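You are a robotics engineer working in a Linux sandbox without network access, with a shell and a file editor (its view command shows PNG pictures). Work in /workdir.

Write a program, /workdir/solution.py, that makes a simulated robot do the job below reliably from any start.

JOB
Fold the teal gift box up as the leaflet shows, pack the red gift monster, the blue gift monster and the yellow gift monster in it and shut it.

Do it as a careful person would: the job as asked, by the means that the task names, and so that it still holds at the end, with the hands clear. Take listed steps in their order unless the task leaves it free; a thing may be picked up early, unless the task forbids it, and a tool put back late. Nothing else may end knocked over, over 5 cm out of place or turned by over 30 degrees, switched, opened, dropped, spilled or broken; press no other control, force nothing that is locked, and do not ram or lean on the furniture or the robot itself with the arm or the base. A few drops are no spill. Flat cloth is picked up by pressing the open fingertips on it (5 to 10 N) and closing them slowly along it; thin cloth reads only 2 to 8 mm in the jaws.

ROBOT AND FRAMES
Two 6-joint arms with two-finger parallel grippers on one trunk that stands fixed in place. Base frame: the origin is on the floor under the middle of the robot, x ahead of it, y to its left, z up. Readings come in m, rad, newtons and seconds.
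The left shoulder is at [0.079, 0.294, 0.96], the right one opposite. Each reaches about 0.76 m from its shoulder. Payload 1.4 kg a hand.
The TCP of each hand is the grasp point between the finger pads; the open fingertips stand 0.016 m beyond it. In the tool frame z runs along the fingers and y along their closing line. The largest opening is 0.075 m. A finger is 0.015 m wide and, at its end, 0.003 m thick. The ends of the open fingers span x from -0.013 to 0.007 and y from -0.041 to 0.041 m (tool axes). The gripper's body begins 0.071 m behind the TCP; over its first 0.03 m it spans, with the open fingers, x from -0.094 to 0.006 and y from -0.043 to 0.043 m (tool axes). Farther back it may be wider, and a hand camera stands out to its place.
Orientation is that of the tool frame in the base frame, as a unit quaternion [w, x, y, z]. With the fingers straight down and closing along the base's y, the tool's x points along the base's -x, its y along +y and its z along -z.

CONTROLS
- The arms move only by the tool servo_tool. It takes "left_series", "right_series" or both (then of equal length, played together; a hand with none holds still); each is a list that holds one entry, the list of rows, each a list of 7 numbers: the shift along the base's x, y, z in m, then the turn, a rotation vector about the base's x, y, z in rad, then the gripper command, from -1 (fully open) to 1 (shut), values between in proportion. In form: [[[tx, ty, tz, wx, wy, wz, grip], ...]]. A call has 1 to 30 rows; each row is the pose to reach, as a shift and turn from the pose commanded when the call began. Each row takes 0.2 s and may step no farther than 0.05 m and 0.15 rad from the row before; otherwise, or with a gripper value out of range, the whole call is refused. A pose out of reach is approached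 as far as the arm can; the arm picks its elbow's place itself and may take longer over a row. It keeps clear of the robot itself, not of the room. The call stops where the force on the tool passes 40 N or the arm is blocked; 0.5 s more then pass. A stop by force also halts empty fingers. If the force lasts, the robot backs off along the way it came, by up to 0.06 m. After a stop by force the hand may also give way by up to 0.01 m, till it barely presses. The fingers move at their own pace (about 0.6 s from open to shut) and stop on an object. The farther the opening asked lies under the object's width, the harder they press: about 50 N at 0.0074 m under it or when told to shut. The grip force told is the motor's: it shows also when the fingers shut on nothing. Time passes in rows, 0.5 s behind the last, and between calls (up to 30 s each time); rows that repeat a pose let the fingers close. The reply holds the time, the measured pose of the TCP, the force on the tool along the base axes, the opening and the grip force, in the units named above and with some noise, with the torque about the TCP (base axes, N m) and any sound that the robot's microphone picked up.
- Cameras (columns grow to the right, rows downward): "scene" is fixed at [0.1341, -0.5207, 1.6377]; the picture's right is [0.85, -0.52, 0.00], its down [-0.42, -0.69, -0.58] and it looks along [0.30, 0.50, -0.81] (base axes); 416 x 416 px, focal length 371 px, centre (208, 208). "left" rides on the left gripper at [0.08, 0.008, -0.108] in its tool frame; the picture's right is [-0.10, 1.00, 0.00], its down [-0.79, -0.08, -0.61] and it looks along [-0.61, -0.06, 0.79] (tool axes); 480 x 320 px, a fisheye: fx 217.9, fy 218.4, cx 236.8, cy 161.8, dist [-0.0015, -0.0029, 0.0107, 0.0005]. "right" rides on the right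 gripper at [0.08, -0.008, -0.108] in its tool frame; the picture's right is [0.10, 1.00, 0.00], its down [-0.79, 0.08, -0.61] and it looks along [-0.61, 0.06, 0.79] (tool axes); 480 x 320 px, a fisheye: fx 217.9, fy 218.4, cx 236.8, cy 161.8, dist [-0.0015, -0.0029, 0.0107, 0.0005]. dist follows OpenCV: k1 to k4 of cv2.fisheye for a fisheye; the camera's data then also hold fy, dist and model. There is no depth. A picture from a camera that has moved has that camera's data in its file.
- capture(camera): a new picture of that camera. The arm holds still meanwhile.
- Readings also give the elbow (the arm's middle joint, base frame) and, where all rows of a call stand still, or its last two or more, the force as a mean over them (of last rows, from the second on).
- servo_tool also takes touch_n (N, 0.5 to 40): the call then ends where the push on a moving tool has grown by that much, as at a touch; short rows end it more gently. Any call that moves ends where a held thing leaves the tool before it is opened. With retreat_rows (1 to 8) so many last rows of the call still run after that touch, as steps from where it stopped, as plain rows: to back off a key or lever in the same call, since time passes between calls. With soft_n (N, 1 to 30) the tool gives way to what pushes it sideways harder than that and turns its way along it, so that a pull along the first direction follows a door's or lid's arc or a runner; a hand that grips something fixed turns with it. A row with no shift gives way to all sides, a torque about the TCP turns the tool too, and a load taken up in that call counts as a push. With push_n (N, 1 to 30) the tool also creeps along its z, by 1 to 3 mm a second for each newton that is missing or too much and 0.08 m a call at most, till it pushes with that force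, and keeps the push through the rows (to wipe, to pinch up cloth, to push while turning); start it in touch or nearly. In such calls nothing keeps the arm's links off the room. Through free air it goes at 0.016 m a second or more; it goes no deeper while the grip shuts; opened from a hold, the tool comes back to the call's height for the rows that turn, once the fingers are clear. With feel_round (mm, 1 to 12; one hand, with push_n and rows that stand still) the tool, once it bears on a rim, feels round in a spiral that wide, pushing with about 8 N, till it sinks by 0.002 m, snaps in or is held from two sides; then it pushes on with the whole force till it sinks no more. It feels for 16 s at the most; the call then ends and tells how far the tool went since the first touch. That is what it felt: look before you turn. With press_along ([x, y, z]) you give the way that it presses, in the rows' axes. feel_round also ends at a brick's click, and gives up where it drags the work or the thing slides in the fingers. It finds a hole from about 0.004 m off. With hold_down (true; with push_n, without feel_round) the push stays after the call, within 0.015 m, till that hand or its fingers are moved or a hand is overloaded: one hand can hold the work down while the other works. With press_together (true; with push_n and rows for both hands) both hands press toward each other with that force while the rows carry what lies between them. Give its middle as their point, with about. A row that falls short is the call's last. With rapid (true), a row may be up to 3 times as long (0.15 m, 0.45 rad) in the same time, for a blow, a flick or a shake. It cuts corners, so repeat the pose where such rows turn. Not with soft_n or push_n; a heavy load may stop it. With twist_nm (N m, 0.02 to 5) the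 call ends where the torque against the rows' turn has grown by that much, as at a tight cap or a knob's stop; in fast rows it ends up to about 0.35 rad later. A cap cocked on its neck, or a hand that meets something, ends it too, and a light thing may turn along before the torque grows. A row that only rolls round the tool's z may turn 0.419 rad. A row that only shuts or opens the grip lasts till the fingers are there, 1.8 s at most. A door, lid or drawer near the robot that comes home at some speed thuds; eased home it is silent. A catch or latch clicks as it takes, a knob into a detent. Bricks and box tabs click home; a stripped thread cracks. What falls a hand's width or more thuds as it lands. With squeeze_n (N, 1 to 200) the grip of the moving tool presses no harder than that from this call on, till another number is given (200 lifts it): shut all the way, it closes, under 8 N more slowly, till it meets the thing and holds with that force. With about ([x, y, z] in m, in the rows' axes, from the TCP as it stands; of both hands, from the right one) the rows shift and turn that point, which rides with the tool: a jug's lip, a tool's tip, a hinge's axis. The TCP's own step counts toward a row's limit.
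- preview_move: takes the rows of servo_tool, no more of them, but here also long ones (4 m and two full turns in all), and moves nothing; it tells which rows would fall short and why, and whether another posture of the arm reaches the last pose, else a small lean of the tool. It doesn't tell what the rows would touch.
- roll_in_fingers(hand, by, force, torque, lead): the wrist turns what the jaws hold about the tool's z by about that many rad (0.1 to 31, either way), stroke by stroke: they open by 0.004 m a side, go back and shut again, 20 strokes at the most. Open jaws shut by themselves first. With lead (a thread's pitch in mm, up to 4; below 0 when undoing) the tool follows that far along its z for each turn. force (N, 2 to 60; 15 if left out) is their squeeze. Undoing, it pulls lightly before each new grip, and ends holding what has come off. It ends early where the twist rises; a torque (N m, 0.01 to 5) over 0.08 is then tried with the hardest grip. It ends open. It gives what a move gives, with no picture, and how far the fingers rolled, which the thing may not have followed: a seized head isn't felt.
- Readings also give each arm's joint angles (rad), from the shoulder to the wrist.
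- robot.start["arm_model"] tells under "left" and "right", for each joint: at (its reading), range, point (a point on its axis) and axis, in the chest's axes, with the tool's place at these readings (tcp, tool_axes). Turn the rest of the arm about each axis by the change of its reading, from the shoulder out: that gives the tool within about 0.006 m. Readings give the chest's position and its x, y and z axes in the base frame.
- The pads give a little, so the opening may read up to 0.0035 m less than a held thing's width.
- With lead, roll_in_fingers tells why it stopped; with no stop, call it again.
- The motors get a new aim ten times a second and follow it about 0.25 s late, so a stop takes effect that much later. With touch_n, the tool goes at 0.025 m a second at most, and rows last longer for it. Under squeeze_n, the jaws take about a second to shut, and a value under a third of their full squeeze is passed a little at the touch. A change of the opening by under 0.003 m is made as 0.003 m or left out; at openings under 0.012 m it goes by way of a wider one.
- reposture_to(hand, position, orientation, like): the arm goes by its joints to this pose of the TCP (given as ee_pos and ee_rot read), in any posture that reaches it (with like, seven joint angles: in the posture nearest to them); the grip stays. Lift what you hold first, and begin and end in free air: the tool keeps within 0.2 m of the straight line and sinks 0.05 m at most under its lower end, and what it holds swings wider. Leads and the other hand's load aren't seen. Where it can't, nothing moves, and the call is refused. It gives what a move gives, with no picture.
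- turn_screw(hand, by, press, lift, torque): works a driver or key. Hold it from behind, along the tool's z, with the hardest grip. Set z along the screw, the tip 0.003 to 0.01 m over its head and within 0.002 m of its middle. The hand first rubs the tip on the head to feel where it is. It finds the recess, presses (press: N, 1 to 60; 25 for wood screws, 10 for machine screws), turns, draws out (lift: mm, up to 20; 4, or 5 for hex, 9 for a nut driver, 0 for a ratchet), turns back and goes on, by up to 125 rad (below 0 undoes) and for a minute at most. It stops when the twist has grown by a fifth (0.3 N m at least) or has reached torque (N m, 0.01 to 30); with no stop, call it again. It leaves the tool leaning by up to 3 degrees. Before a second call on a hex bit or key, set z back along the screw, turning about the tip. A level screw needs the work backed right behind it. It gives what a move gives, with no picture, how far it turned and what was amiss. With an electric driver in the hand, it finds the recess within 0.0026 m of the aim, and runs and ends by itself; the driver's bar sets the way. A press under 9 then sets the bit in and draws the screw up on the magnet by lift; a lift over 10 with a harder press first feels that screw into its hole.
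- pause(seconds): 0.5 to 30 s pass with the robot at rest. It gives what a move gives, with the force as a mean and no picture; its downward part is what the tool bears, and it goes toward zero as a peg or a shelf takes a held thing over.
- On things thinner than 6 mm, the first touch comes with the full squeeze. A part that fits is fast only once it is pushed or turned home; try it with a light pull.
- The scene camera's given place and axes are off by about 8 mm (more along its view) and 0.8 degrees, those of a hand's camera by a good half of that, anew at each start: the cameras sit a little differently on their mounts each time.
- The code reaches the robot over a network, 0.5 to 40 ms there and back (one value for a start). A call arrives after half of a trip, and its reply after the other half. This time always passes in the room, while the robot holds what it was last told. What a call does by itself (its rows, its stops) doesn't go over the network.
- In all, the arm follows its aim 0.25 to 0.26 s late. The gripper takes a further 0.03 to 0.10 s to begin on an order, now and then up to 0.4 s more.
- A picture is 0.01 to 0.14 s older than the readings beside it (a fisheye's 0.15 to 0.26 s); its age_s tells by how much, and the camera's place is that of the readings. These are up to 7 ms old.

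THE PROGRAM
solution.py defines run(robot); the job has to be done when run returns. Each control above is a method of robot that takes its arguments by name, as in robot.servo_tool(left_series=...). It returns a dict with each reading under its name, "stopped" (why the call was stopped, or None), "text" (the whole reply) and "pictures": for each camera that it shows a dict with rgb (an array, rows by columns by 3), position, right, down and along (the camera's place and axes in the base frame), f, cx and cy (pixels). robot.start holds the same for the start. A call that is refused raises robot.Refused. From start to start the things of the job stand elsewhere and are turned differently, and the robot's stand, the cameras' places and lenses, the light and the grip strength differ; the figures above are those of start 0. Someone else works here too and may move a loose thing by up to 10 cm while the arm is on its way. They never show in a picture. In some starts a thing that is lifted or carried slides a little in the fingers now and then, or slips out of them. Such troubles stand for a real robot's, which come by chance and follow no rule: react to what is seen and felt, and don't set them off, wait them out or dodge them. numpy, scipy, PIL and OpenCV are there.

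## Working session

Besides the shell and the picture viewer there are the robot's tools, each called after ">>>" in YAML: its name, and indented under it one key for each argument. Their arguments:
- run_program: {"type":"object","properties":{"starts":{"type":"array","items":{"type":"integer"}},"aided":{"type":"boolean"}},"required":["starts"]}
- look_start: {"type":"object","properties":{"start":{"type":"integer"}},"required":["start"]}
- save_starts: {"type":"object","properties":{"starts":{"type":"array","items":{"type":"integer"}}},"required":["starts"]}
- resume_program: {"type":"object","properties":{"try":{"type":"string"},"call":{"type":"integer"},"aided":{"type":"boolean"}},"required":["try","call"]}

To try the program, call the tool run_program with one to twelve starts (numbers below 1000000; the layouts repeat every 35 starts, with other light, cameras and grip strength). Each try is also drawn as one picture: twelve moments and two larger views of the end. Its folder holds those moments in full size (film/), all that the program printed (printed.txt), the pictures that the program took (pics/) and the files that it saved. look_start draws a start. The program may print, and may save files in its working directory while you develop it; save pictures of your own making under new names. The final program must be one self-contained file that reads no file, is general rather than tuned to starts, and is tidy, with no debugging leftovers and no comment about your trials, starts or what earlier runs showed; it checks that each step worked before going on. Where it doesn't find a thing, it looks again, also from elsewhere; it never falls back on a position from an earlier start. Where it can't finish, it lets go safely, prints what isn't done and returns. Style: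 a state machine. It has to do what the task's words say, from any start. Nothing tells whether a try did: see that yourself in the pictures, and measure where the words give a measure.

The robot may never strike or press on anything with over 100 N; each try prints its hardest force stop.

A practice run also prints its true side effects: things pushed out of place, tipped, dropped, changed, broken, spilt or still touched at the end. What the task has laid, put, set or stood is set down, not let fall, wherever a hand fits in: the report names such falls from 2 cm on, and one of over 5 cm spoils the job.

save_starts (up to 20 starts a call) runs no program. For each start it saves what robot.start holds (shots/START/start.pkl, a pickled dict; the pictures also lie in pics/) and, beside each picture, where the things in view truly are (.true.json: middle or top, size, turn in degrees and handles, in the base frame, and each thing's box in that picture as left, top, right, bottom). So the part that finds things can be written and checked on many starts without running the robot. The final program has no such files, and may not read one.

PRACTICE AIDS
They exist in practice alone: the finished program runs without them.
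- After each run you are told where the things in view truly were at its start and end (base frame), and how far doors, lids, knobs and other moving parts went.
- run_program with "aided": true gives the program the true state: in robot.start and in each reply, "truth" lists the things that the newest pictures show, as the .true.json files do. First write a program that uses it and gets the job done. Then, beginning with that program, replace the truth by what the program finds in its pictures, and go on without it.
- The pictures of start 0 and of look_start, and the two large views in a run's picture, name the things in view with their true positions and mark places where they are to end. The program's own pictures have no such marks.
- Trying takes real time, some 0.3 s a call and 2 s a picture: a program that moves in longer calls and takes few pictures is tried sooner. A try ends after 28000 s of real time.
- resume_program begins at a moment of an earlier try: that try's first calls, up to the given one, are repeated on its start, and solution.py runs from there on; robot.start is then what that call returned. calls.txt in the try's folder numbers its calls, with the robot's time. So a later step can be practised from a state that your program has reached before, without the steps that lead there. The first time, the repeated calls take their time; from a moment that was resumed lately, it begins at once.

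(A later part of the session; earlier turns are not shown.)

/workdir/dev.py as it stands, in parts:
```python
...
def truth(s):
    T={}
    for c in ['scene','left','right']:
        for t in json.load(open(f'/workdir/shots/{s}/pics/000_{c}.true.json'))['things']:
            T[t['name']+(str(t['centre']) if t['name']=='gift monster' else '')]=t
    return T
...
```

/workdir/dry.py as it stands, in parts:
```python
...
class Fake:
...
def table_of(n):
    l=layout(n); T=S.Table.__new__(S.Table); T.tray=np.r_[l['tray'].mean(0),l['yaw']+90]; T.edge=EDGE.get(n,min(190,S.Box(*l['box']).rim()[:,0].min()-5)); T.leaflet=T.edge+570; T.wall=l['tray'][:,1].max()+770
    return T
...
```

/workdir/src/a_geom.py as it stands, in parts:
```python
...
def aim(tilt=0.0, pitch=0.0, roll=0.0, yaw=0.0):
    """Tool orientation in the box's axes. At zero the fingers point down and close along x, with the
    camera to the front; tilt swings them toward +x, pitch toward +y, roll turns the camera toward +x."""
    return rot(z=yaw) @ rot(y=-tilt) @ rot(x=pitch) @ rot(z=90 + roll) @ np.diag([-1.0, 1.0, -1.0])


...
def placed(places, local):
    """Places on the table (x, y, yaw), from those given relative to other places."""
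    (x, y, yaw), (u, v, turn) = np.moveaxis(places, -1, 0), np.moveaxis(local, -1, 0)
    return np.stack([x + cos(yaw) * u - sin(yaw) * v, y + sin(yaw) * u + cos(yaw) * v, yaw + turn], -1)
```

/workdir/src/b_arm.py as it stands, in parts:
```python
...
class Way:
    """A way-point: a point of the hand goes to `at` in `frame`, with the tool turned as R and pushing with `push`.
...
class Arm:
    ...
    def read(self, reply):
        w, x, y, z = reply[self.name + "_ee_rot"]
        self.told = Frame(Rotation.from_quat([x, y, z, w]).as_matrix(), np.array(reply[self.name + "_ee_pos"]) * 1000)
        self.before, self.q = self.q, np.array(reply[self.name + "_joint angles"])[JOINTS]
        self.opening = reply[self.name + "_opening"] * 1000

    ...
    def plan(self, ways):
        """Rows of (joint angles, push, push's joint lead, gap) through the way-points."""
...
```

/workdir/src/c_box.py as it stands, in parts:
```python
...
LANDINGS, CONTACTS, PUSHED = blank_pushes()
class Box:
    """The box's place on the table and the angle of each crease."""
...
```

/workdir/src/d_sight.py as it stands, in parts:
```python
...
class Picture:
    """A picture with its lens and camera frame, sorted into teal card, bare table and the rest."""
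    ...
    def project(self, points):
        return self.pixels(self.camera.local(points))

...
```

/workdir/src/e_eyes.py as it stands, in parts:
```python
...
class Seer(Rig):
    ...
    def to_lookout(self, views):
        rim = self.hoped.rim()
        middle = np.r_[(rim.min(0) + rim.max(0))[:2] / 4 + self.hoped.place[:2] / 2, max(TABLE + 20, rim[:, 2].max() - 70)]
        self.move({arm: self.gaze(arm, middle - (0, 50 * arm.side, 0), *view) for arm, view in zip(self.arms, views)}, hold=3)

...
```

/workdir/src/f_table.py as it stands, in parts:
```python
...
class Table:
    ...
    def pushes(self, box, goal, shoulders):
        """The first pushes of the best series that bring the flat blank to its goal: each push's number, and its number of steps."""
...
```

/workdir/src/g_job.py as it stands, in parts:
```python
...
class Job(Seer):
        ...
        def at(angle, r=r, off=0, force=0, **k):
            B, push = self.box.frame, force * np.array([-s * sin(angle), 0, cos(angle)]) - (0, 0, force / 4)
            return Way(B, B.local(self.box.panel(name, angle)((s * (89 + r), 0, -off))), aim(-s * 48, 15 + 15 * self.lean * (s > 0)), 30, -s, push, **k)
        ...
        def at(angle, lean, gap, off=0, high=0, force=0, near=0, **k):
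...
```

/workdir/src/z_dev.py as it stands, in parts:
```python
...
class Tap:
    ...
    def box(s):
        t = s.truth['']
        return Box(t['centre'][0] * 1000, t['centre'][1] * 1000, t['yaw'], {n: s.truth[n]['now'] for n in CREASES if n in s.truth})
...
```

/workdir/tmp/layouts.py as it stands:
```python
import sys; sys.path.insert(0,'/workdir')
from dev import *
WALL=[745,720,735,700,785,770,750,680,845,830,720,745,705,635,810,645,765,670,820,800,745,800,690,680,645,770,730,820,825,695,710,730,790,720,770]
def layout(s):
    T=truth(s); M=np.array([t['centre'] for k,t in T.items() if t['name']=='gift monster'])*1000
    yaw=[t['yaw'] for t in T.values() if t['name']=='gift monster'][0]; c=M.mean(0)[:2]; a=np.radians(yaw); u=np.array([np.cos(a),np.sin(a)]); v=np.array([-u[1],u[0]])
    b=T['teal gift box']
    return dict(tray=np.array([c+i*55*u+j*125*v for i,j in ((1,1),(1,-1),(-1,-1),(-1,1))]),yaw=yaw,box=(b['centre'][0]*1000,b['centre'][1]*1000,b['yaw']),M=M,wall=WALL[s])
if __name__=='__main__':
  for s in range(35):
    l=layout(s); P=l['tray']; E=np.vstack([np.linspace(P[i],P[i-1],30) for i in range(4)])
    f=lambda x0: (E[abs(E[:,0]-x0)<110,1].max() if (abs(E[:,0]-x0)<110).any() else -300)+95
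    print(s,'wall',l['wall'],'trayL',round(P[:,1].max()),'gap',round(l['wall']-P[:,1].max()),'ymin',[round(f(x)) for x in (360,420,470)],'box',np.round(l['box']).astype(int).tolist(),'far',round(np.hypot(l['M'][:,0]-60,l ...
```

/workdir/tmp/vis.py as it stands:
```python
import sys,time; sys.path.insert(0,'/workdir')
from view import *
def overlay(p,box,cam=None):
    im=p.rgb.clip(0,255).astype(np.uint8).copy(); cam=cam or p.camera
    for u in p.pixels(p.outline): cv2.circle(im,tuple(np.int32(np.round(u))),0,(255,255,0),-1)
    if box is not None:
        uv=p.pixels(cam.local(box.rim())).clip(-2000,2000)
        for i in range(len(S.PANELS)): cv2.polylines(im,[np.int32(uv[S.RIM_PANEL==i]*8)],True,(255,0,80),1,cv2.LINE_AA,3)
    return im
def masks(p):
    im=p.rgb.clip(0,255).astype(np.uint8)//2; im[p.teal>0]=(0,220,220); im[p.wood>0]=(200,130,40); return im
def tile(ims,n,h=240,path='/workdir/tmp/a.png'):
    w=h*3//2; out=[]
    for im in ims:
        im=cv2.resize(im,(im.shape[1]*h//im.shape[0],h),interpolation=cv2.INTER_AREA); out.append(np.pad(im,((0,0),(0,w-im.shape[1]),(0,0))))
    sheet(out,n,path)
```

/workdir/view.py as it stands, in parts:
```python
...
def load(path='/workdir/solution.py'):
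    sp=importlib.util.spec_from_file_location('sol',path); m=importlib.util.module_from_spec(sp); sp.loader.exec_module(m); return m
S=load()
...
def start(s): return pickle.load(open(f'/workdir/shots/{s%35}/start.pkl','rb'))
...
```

View /workdir/tmp/a.png

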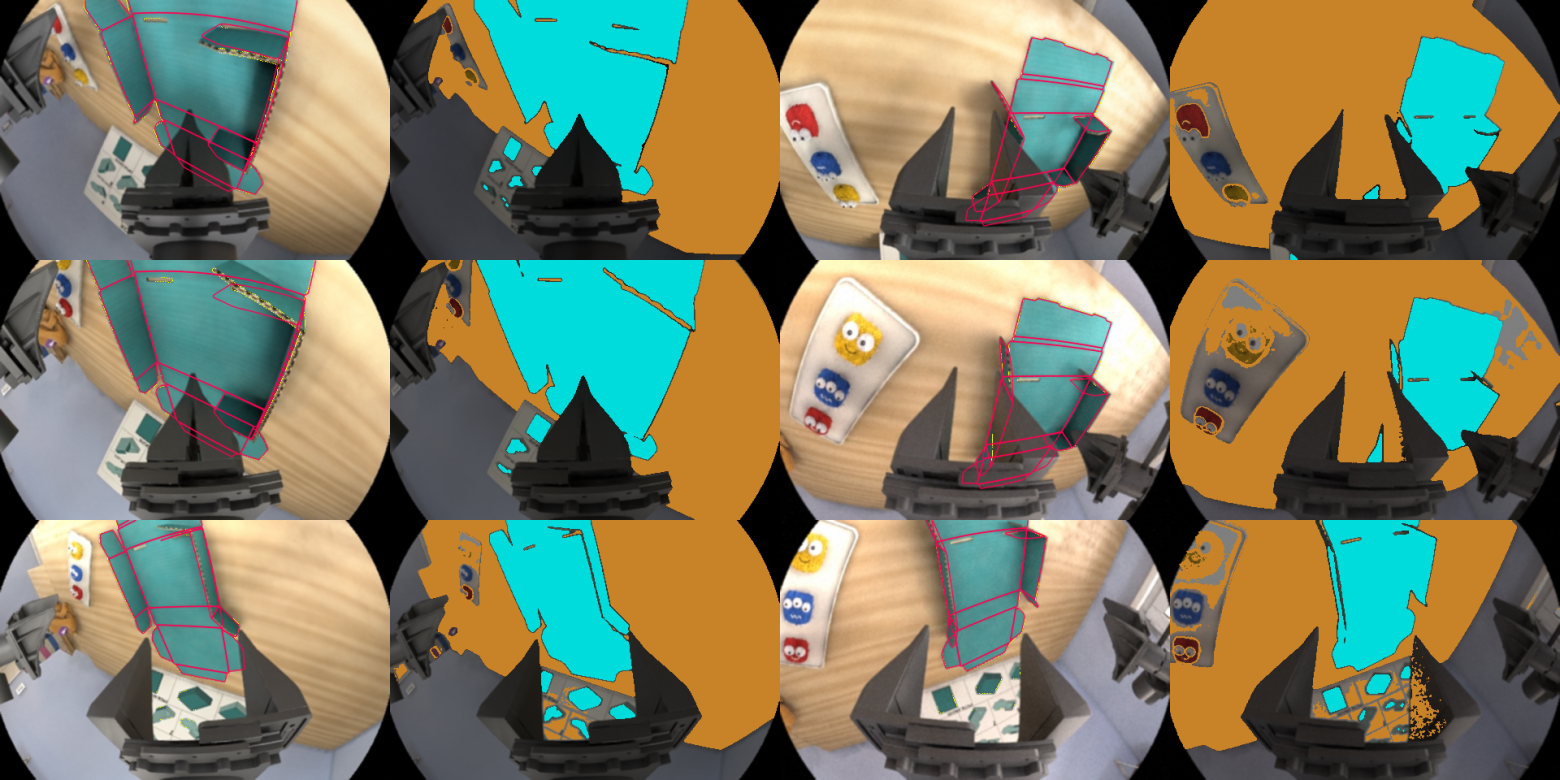

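```bash
cd /workdir; sed -n '/== drag after call 180/,/== raise_wing left/p;/== drag after call 235/,/== drag after call 290/p' runs/078_start13/out.txt | cut -c1-150; grep -E "down|pushed|LOOK" runs/078_start22/out.txt | head -12 | cut -c1-220; cat tmp/p.py
```

```text
== drag after call 180 t=272.7
183 READY [-4.6  0.3  0.9] 37008 9 RBE:100/94 | 
184 taken (-1, 0, 0, 1) -> [340. 125. -90.]: L tip(-91 -1 23) err(-3 -1 -3) F(0 -0 1) g2.0 | box [432 129 741] -85 t0 FW=90 WT=81 IW=98 LS=91 LFE=90? 
185 dragged: L tip(-95 -82 25) err(-3 -2 -2) F(0 0 1) g2.0 | box [345 124 742] -89 t0 FW=90 WT=81 IW=98 LS=91 LFE=90? LBE=91 RS=89 RFE=90 RBE=94
189 LOOK [-2.   2.1  0.1] 92067 0 RBE:100/94 | box [345 124 742] -89 t0 FW=90 WT=81 IW=98 LS=91 LFE=90? LBE=91 RS=89 RFE=90 RBE=94
== raise_wing left after call 189 t=287.6
== drag after call 235 t=365.8
238 READY [-5.2  0.3 -0.1] 35538 14 LBE:96/91 RS:96/92 RBE:101/94 | 
239 taken (-1, 0, 0, 1) -> [400.  55.   0.]: L tip(-89 -5 25) err(-2 -4 -1) F(-0 0 1) g2.3 | box [336 124 741] -91 t0 FW=90 WT=81 IW=98 LS=92 LFE=90? 
240 dragged: L tip(72 -8 29) err(-0 10 3) F(1 -1 2) g2.3 | box [418  41 744] -9 t1 FW=90 WT=81 IW=98 LS=92 LFE=90? LBE=91 LLW=95 RS=92 RFE=90 RBE=94 R
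244 LOOK [-3.5  3.1 -0. ] 98703 0 LBE:96/91 RS:96/92 | box [416  41 741] -9 t0 FW=90 WT=81 IW=98 LS=92 LFE=90? LBE=91 LLW=95 RS=92 RFE=90 RBE=94? RLW=
== drag after call 244 t=384.0
247 READY [-1.8  1.4  0.2] 35970 18 LBE:96/91 RS:97/92 RBE:100/94 RLW:102/96 | 
248 taken (-1, 0, 0, 1) -> [400.  55.   0.]: L tip(-87 1 23) err(1 1 -3) F(-0 0 -0) g2.3 | box [422  39 741] -9 t0 FW=90 WT=81 IW=98 LS=92 LFE=90? LBE
249 dragged: L tip(-87 -2 28) err(12 2 1) F(-2 -0 3) g2.3 | box [420  35 745] -9 t2 FW=90 WT=81 IW=98 BW=2 LS=92 LFE=90? LBE=91 LLW=94 RS=92 RFE=90 RB
253 LOOK [-3.4  3.   0.8] 99120 0 LBE:96/91 RS:96/92 | box [420  35 742] -9 t0 FW=90 WT=81 IW=98 LS=92 LFE=90? LBE=91 LLW=94 RS=92 RFE=90 RBE=94? RLW=
== back_wall after call 253 t=400.5
256 READY [-3.2  1.5  0.8] 29036 577 LBE:96/91 RS:96/92 RBE:98/94 RLW:101/96 | 
257 taken: L tip(-2 -68 18) err(-1 2 -6) F(-1 0 1) g8.6 | box [421  38 743] -9 t1 FW=90 WT=82 IW=99 LS=92 LFE=90? LBE=91 LLW=94 RS=92 RFE=90 RBE=93 RL
258 rolled: L tip(7 101 146) err(6 2 2) F(-1 -0 -1) g8.6 | box [444 123 815] -8 t85 FW=90 WT=82 IW=98 BW=85 LS=92 LFE=90? LBE=90 LLW=94 RS=92 RFE=90 R
262 LOOK [-3.3  1.9  0.3] 102138 0 LBE:96/90 RLW:101/96 | box [424  32 741] -9 t0 FW=90 WT=82 IW=98 BW=31 LS=92 LFE=90? LBE=90 LLW=94 RS=92? RFE=90 RB
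== drag after call 262 t=419.7
265 READY [-2.4  0.5  0.8] 32324 31 LBE:96/90 RS:97/92 RBE:98/92 RLW:101/96 | 
266 taken (-1, 0, 0, 1) -> [400.  55.   0.]: L tip(-87 2 22) err(0 2 -4) F(-1 0 2) g2.3 | box [429  29 742] -9 t0 FW=90 WT=82 IW=98 BW=30 LS=92 LFE=90
   HALT 266 the left hand cannot reach [315.  53. 782.]
272 LOOK [-2.7  2.4  0. ] 96449 0 LBE:96/90 RLW:101/96 | box [429  29 741] -9 t0 FW=90 WT=82 IW=98 BW=30 LS=92 LFE=90? LBE=90 LLW=94 RS=92? RFE=90 RBE
== drag after call 272 t=435.5
275 READY [-1.3  1.1  0.3] 32631 35 LBE:96/90 RS:98/92 RBE:98/92 RLW:101/96 | 
276 taken (-1, 0, 0, 1) -> [400.  55.   0.]: L tip(-86 2 24) err(1 2 -2) F(-0 -0 -0) g2.3 | box [435  27 741] -10 t0 FW=90 WT=82 IW=98 BW=30 LS=92 LFE
277 dragged: L tip(-102 4 29) err(12 -2 3) F(-2 0 3) g2.0 | box [419  29 746] -9 t4 FW=90 WT=82 IW=98 BW=30 LS=92 LFE=90? LBE=90 LLW=94 RS=92 RFE=90 R
281 LOOK [-2.8  2.6  0.1] 98670 0 LBE:96/90 RLW:101/96 | box [419  28 741] -9 t0 FW=90 WT=82 IW=98 BW=30 LS=92 LFE=90? LBE=90 LLW=94 RS=92? RFE=90 RBE
== drag after call 281 t=452.4
284 READY [-2.   1.4  0.2] 32399 18 LBE:96/90 RS:97/92 RBE:98/92 RLW:102/96 | 
285 taken (-1, 0, 0, 1) -> [400.  55.   0.]: L tip(-86 2 24) err(2 2 -2) F(-1 -0 -1) g2.3 | box [424  25 741] -10 t0 FW=90 WT=82 IW=98 BW=30 LS=92 LFE
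286 dragged: L tip(-92 5 29) err(12 -4 2) F(-2 1 3) g2.3 | box [418  26 746] -10 t4 FW=90 WT=82 IW=98 BW=30 LS=92 LFE=90? LBE=90 LLW=94 RS=92 RFE=90 R
290 LOOK [-3.2  2.6  0.7] 98655 0 LBE:96/90 RS:97/92 RLW:101/96 | box [417  25 741] -10 t0 FW=90 WT=82 IW=98 BW=30? LS=92 LFE=90? LBE=90 LLW=94 RS=92 
== drag after call 290 t=469.1
 19 LOOK [12.7 -3.8  0.2] 172361 0  | box [342 158 741] 10 t0 
 23 down [ -92 -135    0] [ 51. 121.  -4.] -> [382. 281.   6.] goal [412. 145. -83.]: L tip(-110 -148 8) err(-2 2 8) F(0 -0 -6) g0.0 | box [342 158 741] 10 t0 
 24 pushed: L tip(-44 -11 8) err(6 -4 0) F(0 3 -1) g0.0 | box [375 283 742] 7 t0 
 28 LOOK [12.8 -3.7  0. ] 175970 0  | box [375 286 742] 6 t0 
 32 down [  92 -135    0] [-97.  30. -36.] -> [292. 300. -30.] goal [412. 145. -83.]: L tip(99 -149 6) err(-8 1 6) F(1 -0 -5) g0.0 | box [375 286 742] 6 t0 
 33 pushed: L tip(-110 -121 9) err(-9 11 2) F(-2 -1 -1) g0.0 | box [270 324 742] -26 t0 
 37 LOOK [14.3 -1.5  0.4] 144545 0 LBE:4/0 | box [269 325 742] -27 t0 
 41 down [  92 -135    0] [-9.  3. -3.] -> [275. 328. -29.] goal [412. 145. -83.]: L tip(103 -149 7) err(-4 1 7) F(0 -0 -5) g0.0 | box [269 325 742] -27 t0 
 42 pushed: L tip(64 -137 11) err(-13 -1 4) F(-0 -0 -0) g0.0 | box [263 334 741] -29 t0 
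 46 LOOK [13.6 -2.4 -0.6] 130600 0 LBE:5/0 | box [263 334 742] -29 t0 
 51 LOOK [13.7 -2.2 -0.6] 130547 0 LS:5/0 LBE:5/0 LLW:4/0 | box [263 334 742] -29 t0 
 56 LOOK [13.5 -2.4 -0.5] 128776 0 LS:6/0 LBE:5/0 LLW:5/0 | box [263 334 742] -29 t0 
import sys,time; sys.path[:0]=['/workdir','/workdir/tmp']
from dry import *
rng=np.random.default_rng(0)
print([ (a.shoulder.round()) for a in S.Rig(Fake(0)).arms], S.PUSHED.shape)
P=np.vstack([flat(p[3]) for p in S.PANELS.values()]); print(P.mean(0), S.norm(P-P.mean(0)).mean())
for n in map(int,sys.argv[1:]):
    T=table_of(n); b=S.Box(*layout(n)['box']); sh=[np.array([60,300]),np.array([60,-300])]
    shifts=np.array(list(S.product(range(-60,91,15),range(-40,161,15),range(-20,41,10)))); pl=S.FOR_SIDES+shifts; goal=pl[(S.norm(shifts*(1,.7,1.5))+T.crowding(b,pl)).argmin()]
    t=time.time(); out=[]; worst=0
    for k in range(12):
        off=b.place-goal
        if S.norm(off[:2])<28 and abs(S.wrap(off[2]))<9: break
        p,s=T.pushes(b,goal,sh)[0]; pl=S.placed(b.place,S.PUSHED[p,:s+1]); worst=max(worst,T.crowding(b,pl).max())
        b=b.moved(pl[-1]+rng.normal(size=3)*(6,6,3)*s/12); out.append(f'{S.CONTACTS[p,:2].tolist()}x{s}')
    print(n,np.round(layout(n)['box']),goal,k,'crowd',round(T.crowding(b,np.array(layout(n)['box']))),round(worst),f'{(time.time()-t)/max(k,1):.1f}s',*out[:6],flush=True)
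```

```bash
cd /workdir/tmp; cat > q.py <<'E'
import sys; sys.path[:0]=['/workdir','/workdir/tmp']
from dry import *
n=22; j=S.Job(Fake(n)); j.robot=None; T=table_of(n); print(vars(T)); 
import re
print([l for l in open('/workdir/runs/078_start22/out.txt') if l.startswith('table')])
j.table=j.left.table=j.right.table=T; j.box=j.hoped=S.Box(282,323,-27); j.to_lookout(j.LOOKOUTS[0])
def tip(arm, at, high=0, **k):
    x, y = at[:2] - arm.shoulder
    R = S.aim(0, np.interp(np.hypot(x, y), (250, 330, 430, 540, 610), (-20, -8, 0, 20, 40)), 0, np.degrees(np.arctan2(y, x)) - 90)
    return S.Way(S.WORLD, (*at[:2], S.TABLE + high), R, 0, slack=15, **k)
for arm in j.arms:
  print(arm.name)
  for x in range(680,190,-30):
    row=''
    for y in range(660,-200,-20):
        try: arm.plan([tip(arm,np.array([x,y,0.]),70),tip(arm,np.array([x,y,0.]),0,push=(0,0,-2.5))]); c='.'
        except S.Halt as e: c='T' if 'trunk' in str(e) else 'n' if 'near' in str(e) else 'R'
        row+=c
    print(x,row)
goal=np.array([412,145,-83.])
for p,s in T.pushes(j.box,goal,[a.shoulder for a in j.arms])[:12]:
    pl=S.placed(j.box.place,S.PUSHED[p,:s+1]); print(S.CONTACTS[p],s,S.placed(j.box.place,S.LANDINGS[p]).round(),S.placed(pl,S.CONTACTS[p])[-1].round(),pl[-1].round())
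print(T.best)
E
python3 q.py
```

```text
{'tray': array([ 347.    , -162.6667,  -36.    ]), 'edge': np.float64(172.49912360427757), 'leaflet': np.float64(742.4991236042775), 'wall': np.float64(725.3024245605146)}
["table {'tray': array([ 360., -170.,  -36.]), 'edge': np.int64(200), 'wall': np.int64(705), 'leaflet': np.int64(765)}\n"]
left
680 n.R..R........................R.RR.RRRRRRRR
650 nR.................................RR.RRRRR
620 n...................................R.R.RRR
590 n.....................................R.R.R
560 n.......................................RRR
530 nn........................................n
500 nnn........................................
470 nnn.......................................n
440 nnnn.....................................nn
410 nnnnn...................................nnn
380 nnnnn..................................nnnn
350 nnnnn.................................nnnnn
320 nnnnnn...............................nnnnnn
290 nnnnnn.............................nnnnnnnn
260 nnnnnnn............................nnnnnnnn
230 nnnnnnn.............................nnnnTTT
200 nnnnnnnn......................TTTTTTTTTTTTT
right
680 RRRRRRRRRRRRRRRRRRRRRRRRRRRRRRR.RR.R.......
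650 RRRRRRRRRRRRRRRRRRRRRRRRRRRRRR.RR..........
620 RRRRRRRRRRRRRRRRRRRRRRRRRRRR...............
590 RRRRRRRRRRRRRRRRRRRRRRRRRR.................
560 RRRRRRRRRRRRRRRRRRRRRRR..RR................
530 RRRRRRRRRRRRRRRRRRRRRRRRR..................
500 RRRRRRRRRRRRRRRRRRRRRRRR...................
470 RRTRTRRRRRRRRRRRRRRRRR....................n
440 RRRRRTRRRRRRRRRRRRRRR....................nn
410 RRRRRTRTRRRRRRRRRRRR....................nnn
380 TRTRTRTTTTRRRRRRR......................nnnn
350 RTRTRTTTRRRTTRRR..R...................nnnnn
320 RTTTTTTRRRTRRTRRR....................nnnnnn
290 TTTTTTRRRTTRTRTR....................nnnnnnn
260 TTTTTTRRRTRRTRRR....................nnnnnnn
230 TTTRRRRTTTRTRTTTTTTTTTTTTTT...........nnnnn
200 TRTRRRTTRRTRRTTRTTTTTTTTTTTTTTTTTTTTT...nnn
[  92 -135    0] 3 [309. 140. -27.] [272. 194. -33.] [268. 357. -33.]
[  92 -135    0] 1 [309. 140. -27.] [289. 167. -30.] [275. 329. -30.]
[ 15 307   0] 1 [445. 609. -27.] [430. 575. -28.] [275. 310. -28.]
[  92 -135    0] 3 [309. 140. -27.] [259. 172. -35.] [262. 335. -35.]
[  92 -135    0] 6 [309. 140. -27.] [244. 230. -39.] [259. 392. -39.]
[ 15 307   0] 2 [445. 609. -27.] [426. 561. -28.] [267. 298. -28.]
[ 86 263   0] 2 [499. 524. -27.] [449. 526. -22.] [269. 316. -22.]
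[ 15 307   0] 3 [445. 609. -27.] [421. 547. -29.] [260. 285. -29.]
[ 15 307   0] 4 [445. 609. -27.] [416. 533. -29.] [252. 273. -29.]
[ 45 307   0] 4 [471. 596. -27.] [458. 516. -33.] [253. 283. -33.]
[  92 -135    0] 2 [309. 140. -27.] [327. 178. -22.] [294. 338. -22.]
[ 86 263   0] 2 [499. 524. -27.] [448. 513. -24.] [262. 308. -24.]
(np.float64(326.52196680210994), np.int64(7), np.int64(3))
```

```bash
cd /workdir; sed -n '/def pack/,/def on_lid/p' old/src_pre_vision/g_job.py; cat tmp/layouts.py | head -30; cat view.py | head -40; python3 - <<'E'
import json
t=json.load(open('/workdir/shots/0/pics/000_scene.true.json'))
t=t if isinstance(t,list) else t.get('things',t)
for x in t:
    if 'teal gift box ' not in x['name']: print(x)
E
```

```text
    def pack(self):
        L, R = self.arms
        self.robot.capture(camera="scene")
        toys = sorted((t for n, t in self.robot.truth.items() if n.startswith("gift monster")), key=lambda t: -t["centre"][1])
        for toy, spot in zip(toys, ((-40, 32), (36, 32), (-40, -24))):
            x, y, _ = np.array(toy["centre"]) * 1000
            radial = np.degrees(np.arctan2(y + 300, x - 60))
            T, B = on_table(x, y, radial - 90 + wrap(4 * (toy["yaw"] - radial)) / 4), self.look().frame
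            lean = 35

            def take(high, **k):
                return Way(T, (0, 0, 17 + high), aim(0, lean), point=(-3, 0, 6), **k)

            def put(high, **k):
                return Way(B, (*spot, 17 + high), aim(0, lean, 0, -12), point=(-3, 0, 6), **k)
            self.move({R: [take(80, gap=OPEN, stay=2), take(30, stay=1)]})
            self.settle(R)
            self.move({R: [take(6, step=10), take(6, gap=26, stay=4)]})
            self.rep(f"taken {self.reply['right_finger_force']}", R, F=T)
            self.move({R: [take(90, step=25), put(90, stay=1), put(45, step=20, stay=1)]})
            self.settle(R)
            self.move({R: put(4, step=10, stay=1)})
            self.rep("put", R)
            self.move({R: [put(4, gap=56, stay=2), put(90, step=25)]})
            print([(np.round(B.local(np.array(t["centre"]) * 1000)), t["tilt"]) for n, t in self.robot.truth.items() if n.startswith("gift monster")])
        return "shut"

    def on_lid(self, box, wall, lid, d=122, off=0, force=0, drag=0, B=None, **k):
import sys; sys.path.insert(0,'/workdir')
from dev import *
WALL=[745,720,735,700,785,770,750,680,845,830,720,745,705,635,810,645,765,670,820,800,745,800,690,680,645,770,730,820,825,695,710,730,790,720,770]
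def layout(s):
    T=truth(s); M=np.array([t['centre'] for k,t in T.items() if t['name']=='gift monster'])*1000
    yaw=[t['yaw'] for t in T.values() if t['name']=='gift monster'][0]; c=M.mean(0)[:2]; a=np.radians(yaw); u=np.array([np.cos(a),np.sin(a)]); v=np.array([-u[1],u[0]])
    b=T['teal gift box']
    return dict(tray=np.array([c+i*55*u+j*125*v for i,j in ((1,1),(1,-1),(-1,-1),(-1,1))]),yaw=yaw,box=(b['centre'][0]*1000,b['centre'][1]*1000,b['yaw']),M=M,wall=WALL[s])
if __name__=='__main__':
  for s in range(35):
    l=layout(s); P=l['tray']; E=np.vstack([np.linspace(P[i],P[i-1],30) for i in range(4)])
    f=lambda x0: (E[abs(E[:,0]-x0)<110,1].max() if (abs(E[:,0]-x0)<110).any() else -300)+95
    print(s,'wall',l['wall'],'trayL',round(P[:,1].max()),'gap',round(l['wall']-P[:,1].max()),'ymin',[round(f(x)) for x in (360,420,470)],'box',np.round(l['box']).astype(int).tolist(),'far',round(np.hypot(l['M'][:,0]-60,l['M'][:,1]+300).max()))
"""Kinematic dry run and drawing."""
import sys,pickle,importlib.util,os,numpy as np,cv2
from scipy.spatial import ConvexHull
def load(path='/workdir/solution.py'):
    sp=importlib.util.spec_from_file_location('sol',path); m=importlib.util.module_from_spec(sp); sp.loader.exec_module(m); return m
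S=load()
def boxpts(x,y,z): return np.array([(a,b,c) for a in x for b in y for c in z],float)
def hand_parts(gap):
    P=[]
    for s in (1,-1):
        g=gap/2
        P.append(np.array([(x,s*(g+y),16) for x in (-6,7) for y in (0,2.5)]+[(x,s*(g+y),-20) for x in (-42,7) for y in (0,11)],float))
        P.append(np.array([(x,s*(g+y),-20) for x in (-42,7) for y in (0,11)]+[(7,s*(g+y),-62) for y in (0,22)]+[(-94,s*(g+y),-60) for y in (0,10)]+[(x,s*(g+y),-71) for x in (-94,7) for y in (0,14)],float))
    P.append(boxpts((-94,6),(-45,45),(-71,-90))); P.append(boxpts((-75,-13),(-31,31),(-90,-190)))
    P.append(boxpts((70,96),(-18,18),(-102,-128))); P.append(boxpts((-10,75),(-6,6),(-117,-129)))
    return P
def solids(box,hands,links=()):
    out=[]
    if box is not None:
        for n,(par,piv,o,poly) in S.PANELS.items():
            F=box.panel(n); p=np.array(poly,float)
            out.append((F(np.r_[np.c_[p,0*p[:,0]],np.c_[p,0*p[:,0]+3]]),(40,170,170),n))
    for (F,gap),col in zip(hands,((200,90,90),(90,90,210))):
        for p in hand_parts(gap): out.append((F(p),col,'hand'))
    for pts in links:
        for a,b in zip(pts,pts[1:]):
            c=boxpts((-22,22),(-22,22),(-22,22)); out.append((np.r_[a+c,b+c],(210,210,210),'link'))
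    return out
def draw(sol,F,az,el,centre=(0,30,60),scale=1.0,size=(420,330),text=''):
    """Orthographic z-buffer drawing in frame F, seen from azimuth az (0 = from the box front) and elevation el."""
    V=S.rot(z=az)@S.rot(x=-el); right,fwd,up=V.T
    W,H=size; im=np.full((H,W,3),250,np.uint8); zb=np.full((H,W),1e9); ids=np.zeros((H,W),int); k=0
    sol=[(F(boxpts((-400,400),(-400,400),(-10,-0.2))),(235,215,180),'t')]+sol
    for pts,col,_ in sol:
        p=F.local(pts)-centre; q=np.c_[W/2+scale*p@right,H/2-scale*p@up,p@fwd*scale]
        h=ConvexHull(q)
        for tri,eq in zip(h.simplices,h.equations):
            if eq[2]>-1e-3: continue
            m=np.zeros((H,W),np.uint8); cv2.fillConvexPoly(m,np.round(q[tri,:2]*16).astype(np.int32),1,shift=4)
            yy,xx=np.nonzero(m); z=np.clip(-(eq[0]*xx+eq[1]*yy+eq[3])/eq[2],q[tri,2].min(),q[tri,2].max()); ok=z<zb[yy,xx]; yy,xx=yy[ok],xx[ok]
{'name': 'teal gift box', 'centre': [0.521, 0.232, 0.741], 'size': [0.178, 0.148, 0.003], 'yaw': -28.0, 'tilt': 0, 'foot_top_z': [0.74, 0.743], 'box': [160, 141, 216, 176]}
{'name': 'gift monster', 'centre': [0.586, -0.062, 0.76], 'size': [0.045, 0.048, 0.033], 'yaw': 111.0, 'tilt': 2, 'foot_top_z': [0.743, 0.778], 'box': [246, 202, 266, 218]}
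{'name': 'gift monster', 'centre': [0.51, -0.091, 0.759], 'size': [0.045, 0.048, 0.03], 'yaw': 111.0, 'tilt': 3, 'foot_top_z': [0.743, 0.775], 'box': [230, 219, 251, 238]}
{'name': 'gift monster', 'centre': [0.436, -0.12, 0.76], 'size': [0.046, 0.048, 0.033], 'yaw': 111.0, 'tilt': 3, 'foot_top_z': [0.742, 0.778], 'box': [214, 239, 235, 258]}
```

```bash
cd /workdir/tmp; cat ../dev.py | head -30; cat > mo.py <<'E'
from vis import *
from dev import truth,start
ims=[]; rows=[]
for n in range(55):
    st=start(n); P=S.Picture(st['pictures']['scene']); T=[t for t in truth(n).values() if t['name']=='gift monster']
    w=np.median(P.rgb[P.wood>0],0); out=[]
    for t in T:
        l,tp,r,b=t['box']; px=P.rgb[tp+3:b-2,l+3:r-2].reshape(-1,3); sat=(px.max(1)-px.min(1))/px.max(1); m=np.median(px[sat>np.median(sat)],0); out.append(m)
    out.sort(key=lambda m:(m[2]>m[0], m[1]/m[0])); rows.append([w]+out) if len(out)==3 else None
    if n%3==0 and n<36: ims.append(st['pictures']['right']['rgb'])
A=np.array(rows)
for i,k in enumerate(('wood','red','yellow','blue')):
    c=A[:,i]; print(k,'g/r',np.percentile(c[:,1]/c[:,0],[0,50,100]).round(2),'b/g',np.percentile(c[:,2]/c[:,1],[0,50,100]).round(2),'max',np.percentile(c.max(1),[0,50,100]).round())
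tile(ims,4,200)
E
python3 mo.py
```

```text
import numpy as np, json, pickle, cv2
from scipy.spatial.transform import Rotation as Rot
np.set_printoptions(precision=4,suppress=True,linewidth=200)
def load_start(s): return pickle.load(open(f'/workdir/shots/{s}/start.pkl','rb'))
def truth(s):
    T={}
    for c in ['scene','left','right']:
        for t in json.load(open(f'/workdir/shots/{s}/pics/000_{c}.true.json'))['things']:
            T[t['name']+(str(t['centre']) if t['name']=='gift monster' else '')]=t
    return T
def loadpic(p):
    d=json.load(open(p.replace('.png','.json')))
    d={k:(np.array(v) if isinstance(v,list) else v) for k,v in d.items()}
    d['rgb']=cv2.imread(p)[...,::-1].copy()
    return d
def project(c,P):
    P=np.asarray(P,float)
    R=np.array([c['right'],c['down'],c['along']])
    q=(P-c['position'])@R.T
    if 'dist' not in c:
        return np.stack([c['cx']+c['f']*q[...,0]/q[...,2],c['cy']+c['f']*q[...,1]/q[...,2]],-1)
    r=np.hypot(q[...,0],q[...,1])+1e-12
    th=np.arctan2(r,q[...,2]); k=c['dist']
    td=th*(1+k[0]*th**2+k[1]*th**4+k[2]*th**6+k[3]*th**8)
    return np.stack([c['cx']+c['f']*td*q[...,0]/r,c['cy']+c['fy']*td*q[...,1]/r],-1)
def rays(c,uv):
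    uv=np.asarray(uv,float)
    R=np.array([c['right'],c['down'],c['along']])
    x=(uv[...,0]-c['cx'])/c['f']; y=(uv[...,1]-c['cy'])/c.get('fy',c['f'])
    if 'dist' not in c:Traceback (most recent call last):
  File "/workdir/tmp/mo.py", line 2, in <module>
    from dev import truth,start
ImportError: cannot import name 'start' from 'dev' (/workdir/dev.py)
```

```bash
cd /workdir/tmp; sed -i 's/from dev import truth,start/from dev import truth,load_start as start/' mo.py; python3 mo.py
```

```text
Traceback (most recent call last):
  File "/workdir/tmp/mo.py", line 8, in <module>
    l,tp,r,b=t['box']; px=P.rgb[tp+3:b-2,l+3:r-2].reshape(-1,3); sat=(px.max(1)-px.min(1))/px.max(1); m=np.median(px[sat>np.median(sat)],0); out.append(m)
             ~^^^^^^^
KeyError: 'box'
```

```bash
cd /workdir/tmp; python3 - <<'E'
s=open('mo.py').read()
s=s.replace("l,tp,r,b=t['box']; px=P.rgb[tp+3:b-2,l+3:r-2].reshape(-1,3);","u,v=np.int32(P.project(np.array(t['centre'])*1000)); px=P.rgb[v-8:v+9,u-8:u+9].reshape(-1,3);").replace("sat>np.median(sat)","sat>np.percentile(sat,70)")
open('mo.py','w').write(s)
E
python3 mo.py
```

```text
wood g/r [0.79 0.83 0.88] b/g [0.69 0.74 0.79] max [129. 173. 237.]
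red g/r [0.27 0.42 1.01] b/g [0.15 0.89 1.16] max [ 85. 161. 237.]
yellow g/r [0.74 0.83 1.04] b/g [0.17 0.42 1.08] max [ 56. 167. 247.]
blue g/r [0.77 1.3  1.72] b/g [0.74 1.57 1.91] max [ 43. 133. 210.]
```

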